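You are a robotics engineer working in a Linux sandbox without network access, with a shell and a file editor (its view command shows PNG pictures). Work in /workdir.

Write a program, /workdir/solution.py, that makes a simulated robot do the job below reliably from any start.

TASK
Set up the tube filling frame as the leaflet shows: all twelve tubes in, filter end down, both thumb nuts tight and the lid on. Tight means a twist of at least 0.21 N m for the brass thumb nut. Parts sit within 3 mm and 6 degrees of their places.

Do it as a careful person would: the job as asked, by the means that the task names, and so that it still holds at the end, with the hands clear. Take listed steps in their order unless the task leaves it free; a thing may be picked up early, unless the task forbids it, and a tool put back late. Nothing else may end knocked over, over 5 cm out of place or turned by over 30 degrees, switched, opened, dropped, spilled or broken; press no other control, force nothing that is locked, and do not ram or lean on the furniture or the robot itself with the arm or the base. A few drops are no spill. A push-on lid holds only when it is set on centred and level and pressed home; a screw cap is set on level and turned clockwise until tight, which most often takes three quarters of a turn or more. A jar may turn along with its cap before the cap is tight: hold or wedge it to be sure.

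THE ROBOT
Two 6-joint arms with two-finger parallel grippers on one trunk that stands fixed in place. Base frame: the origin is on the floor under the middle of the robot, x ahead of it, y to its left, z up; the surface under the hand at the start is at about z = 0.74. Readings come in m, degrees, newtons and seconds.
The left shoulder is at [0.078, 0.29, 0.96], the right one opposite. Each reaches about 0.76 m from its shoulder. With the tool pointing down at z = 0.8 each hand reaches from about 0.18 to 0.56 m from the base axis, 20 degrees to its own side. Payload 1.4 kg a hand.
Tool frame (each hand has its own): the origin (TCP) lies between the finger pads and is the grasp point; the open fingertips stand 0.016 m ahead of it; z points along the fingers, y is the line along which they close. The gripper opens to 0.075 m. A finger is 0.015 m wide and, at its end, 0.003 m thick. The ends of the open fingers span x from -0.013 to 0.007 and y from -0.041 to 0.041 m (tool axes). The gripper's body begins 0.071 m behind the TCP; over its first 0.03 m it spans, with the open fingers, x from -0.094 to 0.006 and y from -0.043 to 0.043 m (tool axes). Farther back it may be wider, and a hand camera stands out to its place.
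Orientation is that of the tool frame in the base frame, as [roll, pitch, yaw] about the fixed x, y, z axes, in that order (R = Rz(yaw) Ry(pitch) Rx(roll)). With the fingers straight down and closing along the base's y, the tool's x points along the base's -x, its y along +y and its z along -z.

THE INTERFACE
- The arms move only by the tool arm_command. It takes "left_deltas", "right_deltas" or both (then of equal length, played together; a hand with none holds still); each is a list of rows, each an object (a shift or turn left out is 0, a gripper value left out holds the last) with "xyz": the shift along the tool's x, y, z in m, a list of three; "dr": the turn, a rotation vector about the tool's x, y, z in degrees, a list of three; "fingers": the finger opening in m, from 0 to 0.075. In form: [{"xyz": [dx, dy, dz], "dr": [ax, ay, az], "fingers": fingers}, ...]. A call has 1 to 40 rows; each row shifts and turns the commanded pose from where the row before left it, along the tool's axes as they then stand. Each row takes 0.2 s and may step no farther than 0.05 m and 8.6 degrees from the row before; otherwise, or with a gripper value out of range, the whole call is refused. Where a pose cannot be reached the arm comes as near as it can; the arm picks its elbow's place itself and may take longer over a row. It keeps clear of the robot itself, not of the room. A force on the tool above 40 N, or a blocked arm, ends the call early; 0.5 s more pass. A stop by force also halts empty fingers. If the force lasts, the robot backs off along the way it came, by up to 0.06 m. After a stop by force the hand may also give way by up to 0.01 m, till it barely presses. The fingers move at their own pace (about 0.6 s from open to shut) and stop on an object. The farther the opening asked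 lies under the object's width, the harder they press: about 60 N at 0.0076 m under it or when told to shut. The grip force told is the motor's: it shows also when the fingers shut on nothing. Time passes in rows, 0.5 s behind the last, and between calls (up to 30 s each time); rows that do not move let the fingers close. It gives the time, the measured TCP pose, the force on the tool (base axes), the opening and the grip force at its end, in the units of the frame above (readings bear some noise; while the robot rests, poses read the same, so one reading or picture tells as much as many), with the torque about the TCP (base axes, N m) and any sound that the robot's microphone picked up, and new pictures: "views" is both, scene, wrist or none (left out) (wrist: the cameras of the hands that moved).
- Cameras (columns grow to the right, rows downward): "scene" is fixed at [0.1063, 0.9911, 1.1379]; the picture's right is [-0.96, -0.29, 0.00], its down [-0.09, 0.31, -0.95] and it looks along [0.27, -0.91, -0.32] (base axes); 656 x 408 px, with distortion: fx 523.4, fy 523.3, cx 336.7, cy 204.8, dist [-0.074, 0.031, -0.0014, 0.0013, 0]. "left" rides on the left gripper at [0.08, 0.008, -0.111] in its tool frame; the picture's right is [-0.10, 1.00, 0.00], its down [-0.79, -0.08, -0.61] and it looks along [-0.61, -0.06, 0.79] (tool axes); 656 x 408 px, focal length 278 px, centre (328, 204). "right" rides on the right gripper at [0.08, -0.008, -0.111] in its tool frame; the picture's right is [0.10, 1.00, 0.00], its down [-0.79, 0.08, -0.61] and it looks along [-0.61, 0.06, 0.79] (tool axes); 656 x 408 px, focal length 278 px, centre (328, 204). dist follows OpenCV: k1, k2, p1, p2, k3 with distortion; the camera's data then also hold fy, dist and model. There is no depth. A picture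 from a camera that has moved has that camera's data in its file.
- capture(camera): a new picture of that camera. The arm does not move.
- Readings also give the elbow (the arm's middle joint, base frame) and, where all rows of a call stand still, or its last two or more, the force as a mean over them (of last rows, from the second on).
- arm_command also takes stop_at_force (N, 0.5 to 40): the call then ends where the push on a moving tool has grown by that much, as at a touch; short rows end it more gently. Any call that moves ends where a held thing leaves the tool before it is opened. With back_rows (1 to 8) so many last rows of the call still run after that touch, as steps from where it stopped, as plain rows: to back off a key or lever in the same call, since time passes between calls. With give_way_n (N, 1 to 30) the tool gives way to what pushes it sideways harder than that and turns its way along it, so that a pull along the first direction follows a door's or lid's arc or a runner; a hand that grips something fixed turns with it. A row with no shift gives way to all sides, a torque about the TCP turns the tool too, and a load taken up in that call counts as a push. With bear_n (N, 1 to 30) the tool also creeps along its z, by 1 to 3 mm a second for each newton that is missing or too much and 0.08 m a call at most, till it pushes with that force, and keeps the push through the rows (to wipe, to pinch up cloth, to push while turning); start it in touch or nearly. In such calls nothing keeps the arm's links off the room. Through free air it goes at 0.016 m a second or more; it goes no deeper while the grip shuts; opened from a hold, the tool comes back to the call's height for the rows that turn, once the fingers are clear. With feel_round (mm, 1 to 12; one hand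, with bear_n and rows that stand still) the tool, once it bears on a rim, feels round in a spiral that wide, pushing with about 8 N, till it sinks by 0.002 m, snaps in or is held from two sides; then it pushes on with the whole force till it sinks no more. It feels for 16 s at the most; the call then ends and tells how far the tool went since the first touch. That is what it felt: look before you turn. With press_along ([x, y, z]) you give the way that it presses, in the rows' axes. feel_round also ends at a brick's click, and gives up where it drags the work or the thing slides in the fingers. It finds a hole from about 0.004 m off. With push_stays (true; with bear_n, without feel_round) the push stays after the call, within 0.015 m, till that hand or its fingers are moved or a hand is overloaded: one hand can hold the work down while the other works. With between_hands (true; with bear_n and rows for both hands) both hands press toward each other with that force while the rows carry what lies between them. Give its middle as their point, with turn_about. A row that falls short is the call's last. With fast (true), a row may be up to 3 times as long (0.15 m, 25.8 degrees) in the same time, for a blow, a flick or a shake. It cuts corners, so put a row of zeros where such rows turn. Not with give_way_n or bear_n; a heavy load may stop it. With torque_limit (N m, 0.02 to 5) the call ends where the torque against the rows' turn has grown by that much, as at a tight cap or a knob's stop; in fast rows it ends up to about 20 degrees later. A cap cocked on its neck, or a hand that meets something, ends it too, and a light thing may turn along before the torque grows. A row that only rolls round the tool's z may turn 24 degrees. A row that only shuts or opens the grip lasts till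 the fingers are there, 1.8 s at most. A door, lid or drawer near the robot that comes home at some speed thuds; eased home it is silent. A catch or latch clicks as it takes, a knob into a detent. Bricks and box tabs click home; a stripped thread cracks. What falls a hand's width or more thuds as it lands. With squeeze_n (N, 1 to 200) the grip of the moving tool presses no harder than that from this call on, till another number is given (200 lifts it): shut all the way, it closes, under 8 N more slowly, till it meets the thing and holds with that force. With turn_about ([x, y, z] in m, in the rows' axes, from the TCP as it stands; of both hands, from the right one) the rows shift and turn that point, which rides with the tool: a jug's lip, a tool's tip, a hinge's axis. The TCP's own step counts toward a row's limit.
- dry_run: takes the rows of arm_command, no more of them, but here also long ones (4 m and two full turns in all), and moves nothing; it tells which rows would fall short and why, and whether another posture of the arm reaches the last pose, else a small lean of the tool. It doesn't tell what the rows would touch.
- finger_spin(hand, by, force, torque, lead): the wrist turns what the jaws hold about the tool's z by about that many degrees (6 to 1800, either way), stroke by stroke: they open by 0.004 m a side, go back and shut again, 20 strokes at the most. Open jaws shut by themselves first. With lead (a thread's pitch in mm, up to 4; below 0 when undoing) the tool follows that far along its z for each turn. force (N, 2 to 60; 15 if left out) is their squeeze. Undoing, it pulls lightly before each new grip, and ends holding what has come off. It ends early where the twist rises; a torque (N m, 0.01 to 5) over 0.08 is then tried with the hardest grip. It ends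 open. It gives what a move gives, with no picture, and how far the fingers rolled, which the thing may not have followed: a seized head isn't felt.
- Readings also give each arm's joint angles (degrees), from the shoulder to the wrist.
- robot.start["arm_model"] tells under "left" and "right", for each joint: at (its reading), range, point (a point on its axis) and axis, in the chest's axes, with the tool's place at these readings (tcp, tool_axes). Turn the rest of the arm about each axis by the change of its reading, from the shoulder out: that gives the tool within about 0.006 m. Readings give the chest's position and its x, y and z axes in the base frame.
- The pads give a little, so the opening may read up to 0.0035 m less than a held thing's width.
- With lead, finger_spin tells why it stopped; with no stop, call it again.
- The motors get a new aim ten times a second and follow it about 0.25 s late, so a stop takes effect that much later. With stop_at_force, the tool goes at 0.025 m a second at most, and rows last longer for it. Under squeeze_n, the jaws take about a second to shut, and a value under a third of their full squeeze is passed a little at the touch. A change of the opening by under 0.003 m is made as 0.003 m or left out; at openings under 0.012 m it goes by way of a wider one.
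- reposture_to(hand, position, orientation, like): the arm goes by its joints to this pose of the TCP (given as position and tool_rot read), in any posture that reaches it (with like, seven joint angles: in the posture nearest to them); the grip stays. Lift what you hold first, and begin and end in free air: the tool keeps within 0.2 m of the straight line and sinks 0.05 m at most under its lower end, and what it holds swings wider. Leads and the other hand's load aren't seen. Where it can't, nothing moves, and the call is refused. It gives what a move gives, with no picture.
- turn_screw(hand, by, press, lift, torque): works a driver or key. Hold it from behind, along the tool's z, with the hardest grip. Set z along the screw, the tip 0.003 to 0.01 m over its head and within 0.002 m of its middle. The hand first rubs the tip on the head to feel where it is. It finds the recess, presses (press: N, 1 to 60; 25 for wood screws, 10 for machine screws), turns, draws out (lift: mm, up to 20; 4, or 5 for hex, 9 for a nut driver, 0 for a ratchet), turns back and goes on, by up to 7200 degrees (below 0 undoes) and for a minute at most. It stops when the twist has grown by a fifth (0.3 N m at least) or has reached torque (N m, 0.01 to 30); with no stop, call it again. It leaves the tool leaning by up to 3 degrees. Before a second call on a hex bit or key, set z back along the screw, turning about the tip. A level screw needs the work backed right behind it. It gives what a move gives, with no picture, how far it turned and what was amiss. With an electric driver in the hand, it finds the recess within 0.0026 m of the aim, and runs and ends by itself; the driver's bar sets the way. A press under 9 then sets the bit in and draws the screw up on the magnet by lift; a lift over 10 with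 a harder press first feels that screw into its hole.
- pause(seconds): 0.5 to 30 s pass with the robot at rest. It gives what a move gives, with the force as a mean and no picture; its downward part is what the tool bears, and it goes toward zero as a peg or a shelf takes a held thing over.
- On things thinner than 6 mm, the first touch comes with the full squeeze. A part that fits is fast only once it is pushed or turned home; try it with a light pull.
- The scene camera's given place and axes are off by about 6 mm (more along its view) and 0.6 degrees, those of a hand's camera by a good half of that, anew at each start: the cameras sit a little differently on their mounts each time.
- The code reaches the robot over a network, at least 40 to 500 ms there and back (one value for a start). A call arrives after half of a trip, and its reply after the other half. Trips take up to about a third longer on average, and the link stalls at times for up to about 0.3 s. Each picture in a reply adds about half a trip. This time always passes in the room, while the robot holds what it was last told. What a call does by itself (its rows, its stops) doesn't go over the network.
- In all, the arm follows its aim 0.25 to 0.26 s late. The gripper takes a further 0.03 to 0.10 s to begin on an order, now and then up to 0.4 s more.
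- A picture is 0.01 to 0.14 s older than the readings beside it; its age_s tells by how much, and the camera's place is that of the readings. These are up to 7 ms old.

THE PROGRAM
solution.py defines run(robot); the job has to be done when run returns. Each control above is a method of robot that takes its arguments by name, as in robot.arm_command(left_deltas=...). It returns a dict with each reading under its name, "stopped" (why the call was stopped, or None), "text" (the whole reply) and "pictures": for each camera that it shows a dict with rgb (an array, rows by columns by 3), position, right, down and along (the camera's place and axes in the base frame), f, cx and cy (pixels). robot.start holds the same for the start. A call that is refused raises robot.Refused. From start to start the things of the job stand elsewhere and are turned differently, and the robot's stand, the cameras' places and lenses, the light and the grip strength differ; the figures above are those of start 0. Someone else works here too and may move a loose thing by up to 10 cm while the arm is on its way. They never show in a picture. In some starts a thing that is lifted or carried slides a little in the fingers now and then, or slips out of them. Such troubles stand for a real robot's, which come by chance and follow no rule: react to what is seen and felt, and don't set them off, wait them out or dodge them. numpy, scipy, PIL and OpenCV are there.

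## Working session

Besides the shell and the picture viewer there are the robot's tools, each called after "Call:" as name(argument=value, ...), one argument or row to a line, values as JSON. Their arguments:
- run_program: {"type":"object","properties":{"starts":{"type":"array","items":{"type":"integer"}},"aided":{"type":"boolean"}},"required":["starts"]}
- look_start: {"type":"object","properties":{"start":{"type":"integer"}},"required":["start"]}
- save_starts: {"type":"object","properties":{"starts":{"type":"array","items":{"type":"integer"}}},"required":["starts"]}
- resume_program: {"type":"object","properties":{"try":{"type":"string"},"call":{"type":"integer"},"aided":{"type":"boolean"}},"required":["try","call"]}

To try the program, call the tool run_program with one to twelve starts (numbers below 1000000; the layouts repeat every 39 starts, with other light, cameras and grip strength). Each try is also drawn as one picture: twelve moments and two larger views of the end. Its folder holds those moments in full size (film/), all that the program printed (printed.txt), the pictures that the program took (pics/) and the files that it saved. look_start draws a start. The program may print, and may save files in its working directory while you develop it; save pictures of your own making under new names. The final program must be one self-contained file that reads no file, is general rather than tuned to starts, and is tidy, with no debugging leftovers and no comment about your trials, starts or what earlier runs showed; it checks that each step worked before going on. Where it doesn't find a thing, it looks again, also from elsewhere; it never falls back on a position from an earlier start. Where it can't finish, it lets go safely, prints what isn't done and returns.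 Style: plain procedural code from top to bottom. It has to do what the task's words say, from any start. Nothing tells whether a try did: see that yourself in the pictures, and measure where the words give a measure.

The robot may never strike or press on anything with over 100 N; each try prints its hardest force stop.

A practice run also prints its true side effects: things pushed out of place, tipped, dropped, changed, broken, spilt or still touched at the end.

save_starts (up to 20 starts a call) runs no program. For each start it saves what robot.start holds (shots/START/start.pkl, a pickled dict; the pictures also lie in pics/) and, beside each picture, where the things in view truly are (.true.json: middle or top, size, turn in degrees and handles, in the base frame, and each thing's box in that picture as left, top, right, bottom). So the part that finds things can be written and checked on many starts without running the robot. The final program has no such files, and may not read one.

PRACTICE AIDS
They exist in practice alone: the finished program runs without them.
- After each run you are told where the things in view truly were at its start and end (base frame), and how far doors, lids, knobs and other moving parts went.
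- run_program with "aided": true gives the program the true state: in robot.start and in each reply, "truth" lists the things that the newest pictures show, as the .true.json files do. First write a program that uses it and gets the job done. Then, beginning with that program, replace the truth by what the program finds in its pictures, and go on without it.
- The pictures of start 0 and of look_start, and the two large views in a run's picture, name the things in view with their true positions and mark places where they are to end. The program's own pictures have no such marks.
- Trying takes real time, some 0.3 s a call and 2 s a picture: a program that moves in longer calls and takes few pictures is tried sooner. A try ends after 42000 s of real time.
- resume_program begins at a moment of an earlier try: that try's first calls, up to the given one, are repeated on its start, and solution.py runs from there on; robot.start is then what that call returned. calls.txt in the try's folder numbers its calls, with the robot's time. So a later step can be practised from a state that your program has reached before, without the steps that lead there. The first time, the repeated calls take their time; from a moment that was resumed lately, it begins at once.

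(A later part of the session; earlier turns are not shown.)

View /workdir/v/m.png

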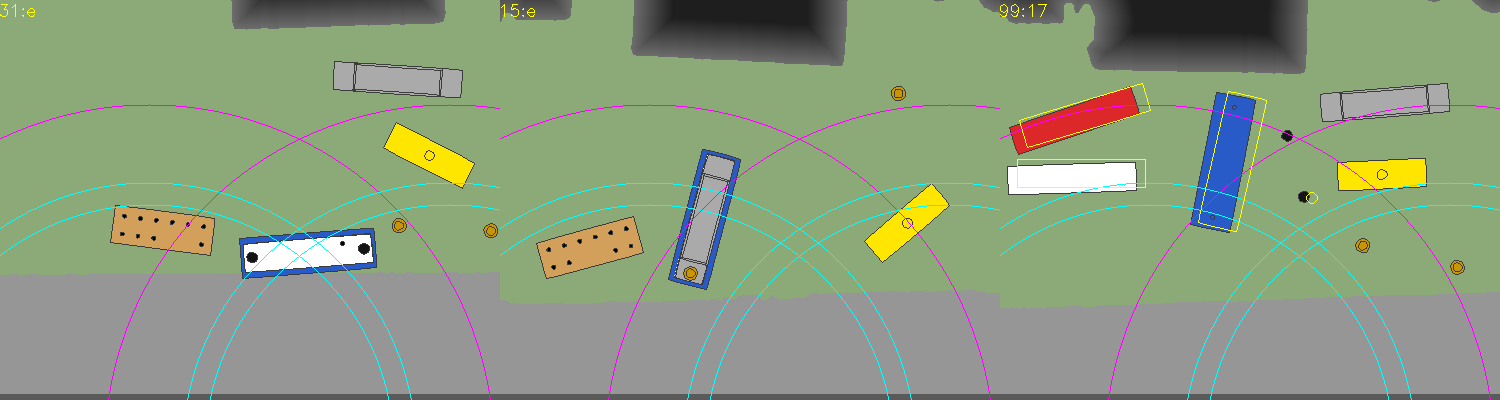

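```bash
cd /workdir; ls; wc -l dev/src/*.py
```

```text
chk.py
dev
pics
runs
shots
solution.py
src
start0
tab.py
truth.py
v
```

```bash
cd /workdir/dev; cat src/a_core.py src/b_see.py
```

```text
cat: src/a_core.py: No such file or directory
cat: src/b_see.py: No such file or directory
```

```bash
cd /workdir; ls src dev; wc -l src/*.py; cat dev/build.py; cat src/a_core.py
```

```text
dev:
__pycache__
ba.py
ba0.pkl
ba1.pkl
ba2.pkl
build.py
cal0.pkl
cal0.py
calls.py
dbg.py
e1.py
e2.py
e3.py
e4.py
ed.py
exp0.py
fing.pkl
harness.py
kin.py
main.py
mock.py
mont.py
msgs.py
rob.py
sim.py
sm.py
t1.py
t10.py
t11.py
t12.py
t13.py
t14.py
t15.py
t16.py
t17.py
t18.py
t19.py
t2.py
t20.py
t21.py
t22.py
t23.py
t24.py
t25.py
t26.py
t27.py
t28.py
t29.py
t3.py
t30.py
t31.py
t32.py
t33.py
t34.py
t35.py
t36.py
t37.py
t38.py
t39.py
t4.py
t40.py
t41.py
t42.py
t5.py
t6.py
t7.py
t8.py
t9.py

src:
a_core.py
b_see.py
c_space.py
d_move.py
e_plan.py
f_watch.py
g_job.py
h_end.py
   335 src/a_core.py
   488 src/b_see.py
   219 src/c_space.py
   199 src/d_move.py
   362 src/e_plan.py
   144 src/f_watch.py
   310 src/g_job.py
    99 src/h_end.py
  2156 total
import glob
src=''.join(open(f).read() for f in sorted(glob.glob('/workdir/src/[a-z]_*.py'))).rstrip()+'\n'
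open('/workdir/dev/main.py','w').write(src)
"""Set up the tube filling frame: pad, block, twelve tubes, sleeves, tray, thumb nuts and lid.

Lengths are in mm, angles in radians, and z counts from the table top. One Kalman filter holds the errors of both
arms and the poses of all parts; every picture of a hand camera corrects it by the parts' edges.
"""
import itertools

import cv2
import numpy as np
from scipy.spatial.transform import Rotation

DEG = np.pi / 180
TABLE_HEIGHT = 740.0
SIDE = {"left": 1, "right": -1}
OTHER = {"left": "right", "right": "left"}
S = {}

# ---------------------------------------------------------------- rigid motions


def shift(x=0.0, y=0.0, z=0.0):
    x, y, z = np.broadcast_arrays(x, y, z)
    pose = np.tile(np.eye(4), x.shape + (1, 1))
    pose[..., 0, 3], pose[..., 1, 3], pose[..., 2, 3] = x, y, z
    return pose


def turn(axis, angle):
    pose = np.tile(np.eye(4), np.shape(angle) + (1, 1))
    i, j = (axis + 1) % 3, (axis + 2) % 3
    pose[..., i, i] = pose[..., j, j] = np.cos(angle)
    pose[..., j, i], pose[..., i, j] = np.sin(angle), -np.sin(angle)
    return pose


def flat(x, y, yaw=0.0):
    return shift(x, y) @ turn(2, yaw)


def inverse(pose):
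    result = pose.copy()
    result[..., :3, :3] = np.swapaxes(pose[..., :3, :3], -1, -2)
    result[..., :3, 3] = -(pose[..., None, :3, 3] @ pose[..., :3, :3])[..., 0, :]
    return result


def apply(pose, points):
    points = np.asarray(points, float)
    if points.ndim == 1:
        return pose[..., :3, :3] @ points + pose[..., :3, 3]
    return points @ np.swapaxes(pose[..., :3, :3], -1, -2) + pose[..., None, :3, 3]


def to_pose(step):
    pose = shift(*step[3:])
    pose[:3, :3] = cv2.Rodrigues(np.array(step[:3], float))[0]
    return pose


def to_step(pose):
    return np.r_[Rotation.from_matrix(pose[:3, :3]).as_rotvec(), pose[:3, 3]]


def adjoint(pose):
    matrix = np.zeros((6, 6))
    matrix[:3, :3] = matrix[3:, 3:] = pose[:3, :3]
    matrix[3:, :3] = np.cross(pose[:3, 3], pose[:3, :3].T).T
    return matrix


def length(vectors):
    return np.linalg.norm(vectors, axis=-1)


def unit(vectors):
    return vectors / (length(vectors)[..., None] + 1e-12)


def heading(pose):
    return np.arctan2(pose[..., 1, 0], pose[..., 0, 0])


def wrap(angle, period=2 * np.pi):
    return (angle + period / 2) % period - period / 2


def spread(turns, shifts):
    """Six standard deviations from degrees and mm."""
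    return np.r_[np.broadcast_to(turns, 3) * DEG, np.broadcast_to(shifts, 3)]


# ---------------------------------------------------------------- arms

SHOULDER = {hand: shift(60, 300 * side, 220) for hand, side in SIDE.items()}
LINKS = (shift(), shift(20), shift(0, 0, 264), shift(-60, 0, 245), shift(0, 0, 74), shift())
AXES = (2, 1, 1, 1, 0, 2)
WRIST_TO_TCP = shift(44, 0, 166.3)
JOINT_LOW = np.array([-125, -80, -90, -84, -84, -113]) * DEG
# near the straight arm a degree of the elbow gives little reach, so there it counts for less room
ELBOW_ROOM = np.array([(-60, 14, 22, 31.5, 52, 165), (-120, -5.5, -4, 0, 16, 129)]) * DEG
JOINT_HIGH = np.array([125, 112, 165, 84, 84, 113]) * DEG
LINK_MASSES = [(1, (0, 0, 130), 1.4), (2, (-50, 0, 120), 1.0), (3, (20, 0, 50), 0.45), (4, (0, 0, 30), 0.4),
               (5, (5, 0, 80), 0.65)]
OFFSET, SAG, STAND, MOUNT, PLAY = (slice(i, i + 6) for i in range(0, 30, 6))
ARM_SLOT = {"left": slice(0, 30), "right": slice(30, 60)}
PLAY_SPREAD = np.array([0.08, 0.07, 0.07, 0.14, 0.14, 0.22]) * DEG
ARM_MEAN = np.r_[np.array([0, 0.3, 0, 0, 0, 0, 0, 0.04, 0.04, 0.65, 0.9, 0.3, 0, -0.85, 0]) * DEG, np.zeros(15)]
ARM_SPREAD = np.r_[np.array([1, 0.6, 0.8, 3, 2, 3, 0.01, 0.04, 0.04, 0.3, 0.4, 0.3]) * DEG,
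                   spread(0.3, (8, 5, 3)), spread(0.35, 4), PLAY_SPREAD]


def link_frames(hand, joints):
    frames, pose = [], SHOULDER[hand]
    for i in range(6):
        pose = pose @ LINKS[i] @ turn(AXES[i], joints[..., i])
        frames.append(pose)
    return frames + [pose @ WRIST_TO_TCP]


def ideal_joints(hand, pose):
    """Joint angles of a faultless arm for tool poses. Out of reach, the elbow's angle falls on below its range."""
    wrist = inverse(SHOULDER[hand]) @ pose @ inverse(WRIST_TO_TCP)
    azimuth = np.arctan2(wrist[..., 1, 3], wrist[..., 0, 3])
    local = turn(2, -azimuth) @ wrist
    pitch = np.arctan2(local[..., 0, 2], local[..., 2, 2]) % (2 * np.pi)
    out, up = local[..., 0, 3] - 20 - 74 * np.sin(pitch), local[..., 2, 3] - 74 * np.cos(pitch)
    upper, fore = 264, np.hypot(60, 245)
    cosine = (out ** 2 + up ** 2 - upper ** 2 - fore ** 2) / (2 * upper * fore)
    bend = np.arccos(cosine.clip(-1, 1))
    shoulder = np.arctan2(out, up) - np.arctan2(fore * np.sin(bend), upper + fore * np.cos(bend))
    elbow = bend + np.arctan2(60, 245) - np.maximum(cosine - 1, 0)
    return np.stack([azimuth, shoulder, elbow, pitch - shoulder - elbow, -np.arcsin(local[..., 1, 2].clip(-1, 1)),
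                     np.arctan2(local[..., 1, 0], local[..., 1, 1])], -1)


def gravity_torques(hand, joints, masses):
    frames, torques = link_frames(hand, joints), np.zeros(6)
    origins, axes = np.array(frames)[:6, :3, 3], np.array(frames)[range(6), :3, AXES]
    for link, point, mass in masses:
        levers = apply(frames[link], point) - origins
        torques[:link + 1] += 0.00981 * mass * (levers[:, 0] * axes[:, 1] - levers[:, 1] * axes[:, 0])[:link + 1]
    return torques


def loads(hand):
    return [(6, S["pose"][name][:3, 3], MASS[kind(name)]) for name in children(hand)]


def weight_torques(hand, joints):
    return gravity_torques(hand, joints, LINK_MASSES + loads(hand))


def stand_error(hand):
    return SHOULDER[hand] @ to_pose(S["arms"][ARM_SLOT[hand]][STAND]) @ inverse(SHOULDER[hand])


def true_tool(hand, joints):
    """The tool's true pose at these joint readings, and how it depends on the filter's state."""
    errors, torques, stand = S["arms"][ARM_SLOT[hand]], weight_torques(hand, joints), stand_error(hand)
    frames = [stand @ f for f in link_frames(hand, joints + errors[OFFSET] + errors[SAG] * torques + errors[PLAY])]
    axes = np.array([frames[i][:3, AXES[i]] for i in range(6)])
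    twists = np.c_[axes, np.cross([f[:3, 3] for f in frames[:6]], axes)].T
    jacobian = np.zeros((6, len(S["cov"])))
    jacobian[:, ARM_SLOT[hand]] = np.c_[twists, twists * torques, adjoint(SHOULDER[hand]), np.zeros((6, 6)), twists]
    return frames[6], jacobian


def true_camera(view):
    hand = view["hand"]
    pose, jacobian = true_tool(hand, view["joints"])
    pose = pose @ S["mount"][hand] @ to_pose(S["arms"][ARM_SLOT[hand]][MOUNT])
    jacobian[:, ARM_SLOT[hand]][:, MOUNT] = adjoint(pose)
    return pose, jacobian


def tool(hand):
    return true_tool(hand, S["joints"][hand])[0]


def true_joints(hand, poses):
    return ideal_joints(hand, inverse(stand_error(hand)) @ poses)


def joint_room(hand, angles):
    """How far true joint angles lie inside their limits."""
    readings = angles - S["arms"][ARM_SLOT[hand]][OFFSET]
    room = np.minimum(readings - JOINT_LOW, JOINT_HIGH - readings).min(-1)
    return np.minimum(room, np.interp(angles[..., 2], *ELBOW_ROOM))


def readings_at(hand, angles):
    errors = S["arms"][ARM_SLOT[hand]]
    joints = angles - errors[OFFSET] - errors[PLAY]
    return joints - errors[SAG] * weight_torques(hand, joints)


def joints_for(hand, pose):
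    """The joint readings at which the tool truly has this pose."""
    return readings_at(hand, true_joints(hand, pose))


# ---------------------------------------------------------------- parts

WOOD, BLUE, RED, BRASS, YELLOW, CORK, PALE, PAPER, BLACK, LIGHT, ANY = range(11)
POSTS = (-112, 112)
POST_TOP = 151
BLOCK_HOLES = [(28 * i - 70, y) for i in range(6) for y in (-14, 14)]
RACK_HOLES = [(32 * i - 80, y) for i in range(6) for y in (-18, 18)]
# form, colour, x, y, half length or radius, half width, bottom and top; a plate shows only the outline of its top,
# and a wall only the outer side of that
SOLIDS = {
    "base": [("box", BLUE, 0, 0, 134.7, 39.4, 0.8, 14.5)] + [("rod", ANY, x, 0, 4, 4, 15, 149.6) for x in POSTS],
    "pad": [("box", RED, 0, 0, 128, 28, 0.5, 8)],
    "block": [("box", PALE, 0, 0, 128, 28, 0.6, 30)],
    "rack": [("box", ANY, 0, 0, 100, 37, 0, 29.5)],
    "tube": [("rod", PAPER, 0, 0, 3.92, 3.92, 30, 100), ("rod", CORK, 0, 0, 3.92, 3.92, 0, 30)],
    "sleeve": [("rod", BLACK, 0, 0, 11, 11, 0.3, 71)],
    "tray": [("plate", PALE, 0, 0, 127.8, 27.6, 0, 8.5)]
    + [("wall", PALE, 0, y, 88, 1.4, 9, 22.4) for y in (-26.4, 26.4)]
    + [("wall", ANY, x, 0, 1.2, 25, 9, 22.4) for x in (-86.2, 86.2)],
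    "nut": [("rod", BRASS, 0, 0, 14.25, 14.25, 16, 27), ("rod", BRASS, 0, 0, 9, 9, 0, 16)],
    "lid": [("plate", YELLOW, 0, 0, 88, 28, 0, 10), ("rod", BLACK, 0, 0, 9.9, 9.9, 10, 29.3)],
}
# x, y, radius and height of the holes' mouths
HOLES = {
    "pad": [(x, 0, 4.6, 7.5) for x in POSTS],
    "block": [(x, 0, 4.4, 29) for x in POSTS] + [(x, y, 4.3, 28.9) for x, y in BLOCK_HOLES],
    "sleeve": [(0, 0, 4.6, 71)],
    "tray": [(x, 0, 4.2, 8.6) for x in POSTS] + [(x, y, 8.8, 8.6) for x, y in BLOCK_HOLES],
    "nut": [(0, 0, 4.5, 27)],
}
MASS = {"base": 0, "pad": 0.13, "block": 0.45, "tube": 0, "sleeve": 0.03, "tray": 0.35, "nut": 0.06, "lid": 0.06}
TUBES = [f"tube {i + 1}" for i in range(12)]
SLEEVES, NUTS = ["sleeve 1", "sleeve 2"], ["nut 1", "nut 2"]
PARTS = ["base", "pad", "lid", "block", "tray", "rack"] + NUTS + SLEEVES + TUBES
PART_SLOT = {name: slice(60 + 6 * i, 66 + 6 * i) for i, name in enumerate(PARTS)}
LONG_PARTS = ("pad", "block", "tray")


def kind(name):
    return name.split()[0]


def children(parent):
    return [name for name, holder in S["parent"].items() if holder == parent]


def family(name):
    return [name] + [member for child in children(name) for member in family(child)]


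def where(name):
    """A part's pose in the room. Each pose is kept relative to what carries the part."""
    if name is None:
        return np.eye(4)
    if name in SIDE:
        return tool(name)
    return where(S["parent"][name]) @ S["pose"][name]


def where_with_jacobian(name):
    if name is None:
        return np.eye(4), np.zeros((6, len(S["cov"])))
    if name in SIDE:
        return true_tool(name, S["joints"][name])
    pose, jacobian = where_with_jacobian(S["parent"][name])
    pose = pose @ S["pose"][name]
    jacobian[:, PART_SLOT[name]] = adjoint(pose)
    return pose, jacobian


def loosen(name, deviations, frame=None):
    """Add doubt to a part's pose, given about the axes of a frame in the room (by default level, at the part)."""
    pose = where(name)
    if frame is None:
        frame = flat(pose[0, 3], pose[1, 3], heading(pose)) @ shift(0, 0, pose[2, 3])
    factor = adjoint(inverse(pose) @ frame) * deviations
    S["cov"][PART_SLOT[name], PART_SLOT[name]] += factor @ factor.T


def set_pose(name, parent, pose, deviations, frame=None):
    S["parent"][name], S["pose"][name] = parent, inverse(where(parent)) @ pose
    S["cov"][PART_SLOT[name]] = S["cov"][:, PART_SLOT[name]] = 0
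    loosen(name, deviations, frame)


def on_table(degrees, distance):
    return spread((0.05, 0.05, degrees), (distance, distance, 0.2))


def correct(change):
    S["arms"] += change[:60]
    for name in S["pose"]:
        S["pose"][name] = S["pose"][name] @ to_pose(change[PART_SLOT[name]])


def age_filter(hand, travel, amount=1):
    """The play in the joints changes when the arm moves."""
    keep = np.exp(-travel / (12 * DEG))
    slot = np.arange(60)[ARM_SLOT[hand]]
    play, offset = slot[PLAY], slot[OFFSET]
    S["arms"][play] *= keep
    S["cov"][play] *= keep
    S["cov"][:, play] *= keep
    S["cov"][play, play] += (1 - keep ** 2) * (amount * PLAY_SPREAD) ** 2
    S["cov"][offset, offset] += (1 - keep ** 2) * (0.2 * PLAY_SPREAD) ** 2


def note_readings(reply):
    S["reply"] = reply
    for hand in SIDE:
        pose = shift(*(1000 * np.array(reply[hand + "_position"]) - (0, 0, TABLE_HEIGHT)))
        pose[:3, :3] = Rotation.from_euler("xyz", reply[hand + "_tool_rot"], degrees=True).as_matrix()
        joints = ideal_joints(hand, pose)
        if hand in S["joints"]:
            travel = length(joints - S["joints"][hand])
            age_filter(hand, travel + min(10 * travel, 1.5 * DEG))
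        S["joints"][hand], S["opening"][hand] = joints, 1000 * reply[hand + "_opening"]


def begin(robot):
    S.clear()
    S.update(robot=robot, arms=np.tile(ARM_MEAN, 2), parent={}, pose={}, joints={}, opening={}, mount={}, fits={},
             cov=np.diag(np.r_[ARM_SPREAD, ARM_SPREAD, np.zeros(6 * len(PARTS))] ** 2),
             wood={hand: np.array([0.19, 0.29, 5.0]) for hand in SIDE})
    note_readings(robot.start)
    S.update(aim=dict(S["joints"]), slack={hand: np.zeros(6) for hand in SIDE}, inland=None, doubted=set(), last={},
             bias={hand: np.zeros(6) for hand in SIDE}, lead={}, hold={}, random=np.random.default_rng(0))
    for hand in SIDE:
        picture = robot.start["pictures"][hand]
        camera = shift(*(1000 * np.array(picture["position"]) - (0, 0, TABLE_HEIGHT)))
        camera[:3, :3] = Rotation.from_matrix(np.array([picture[k] for k in ("right", "down", "along")]).T).as_matrix()
        S["mount"][hand] = inverse(link_frames(hand, S["joints"][hand])[6]) @ camera
```

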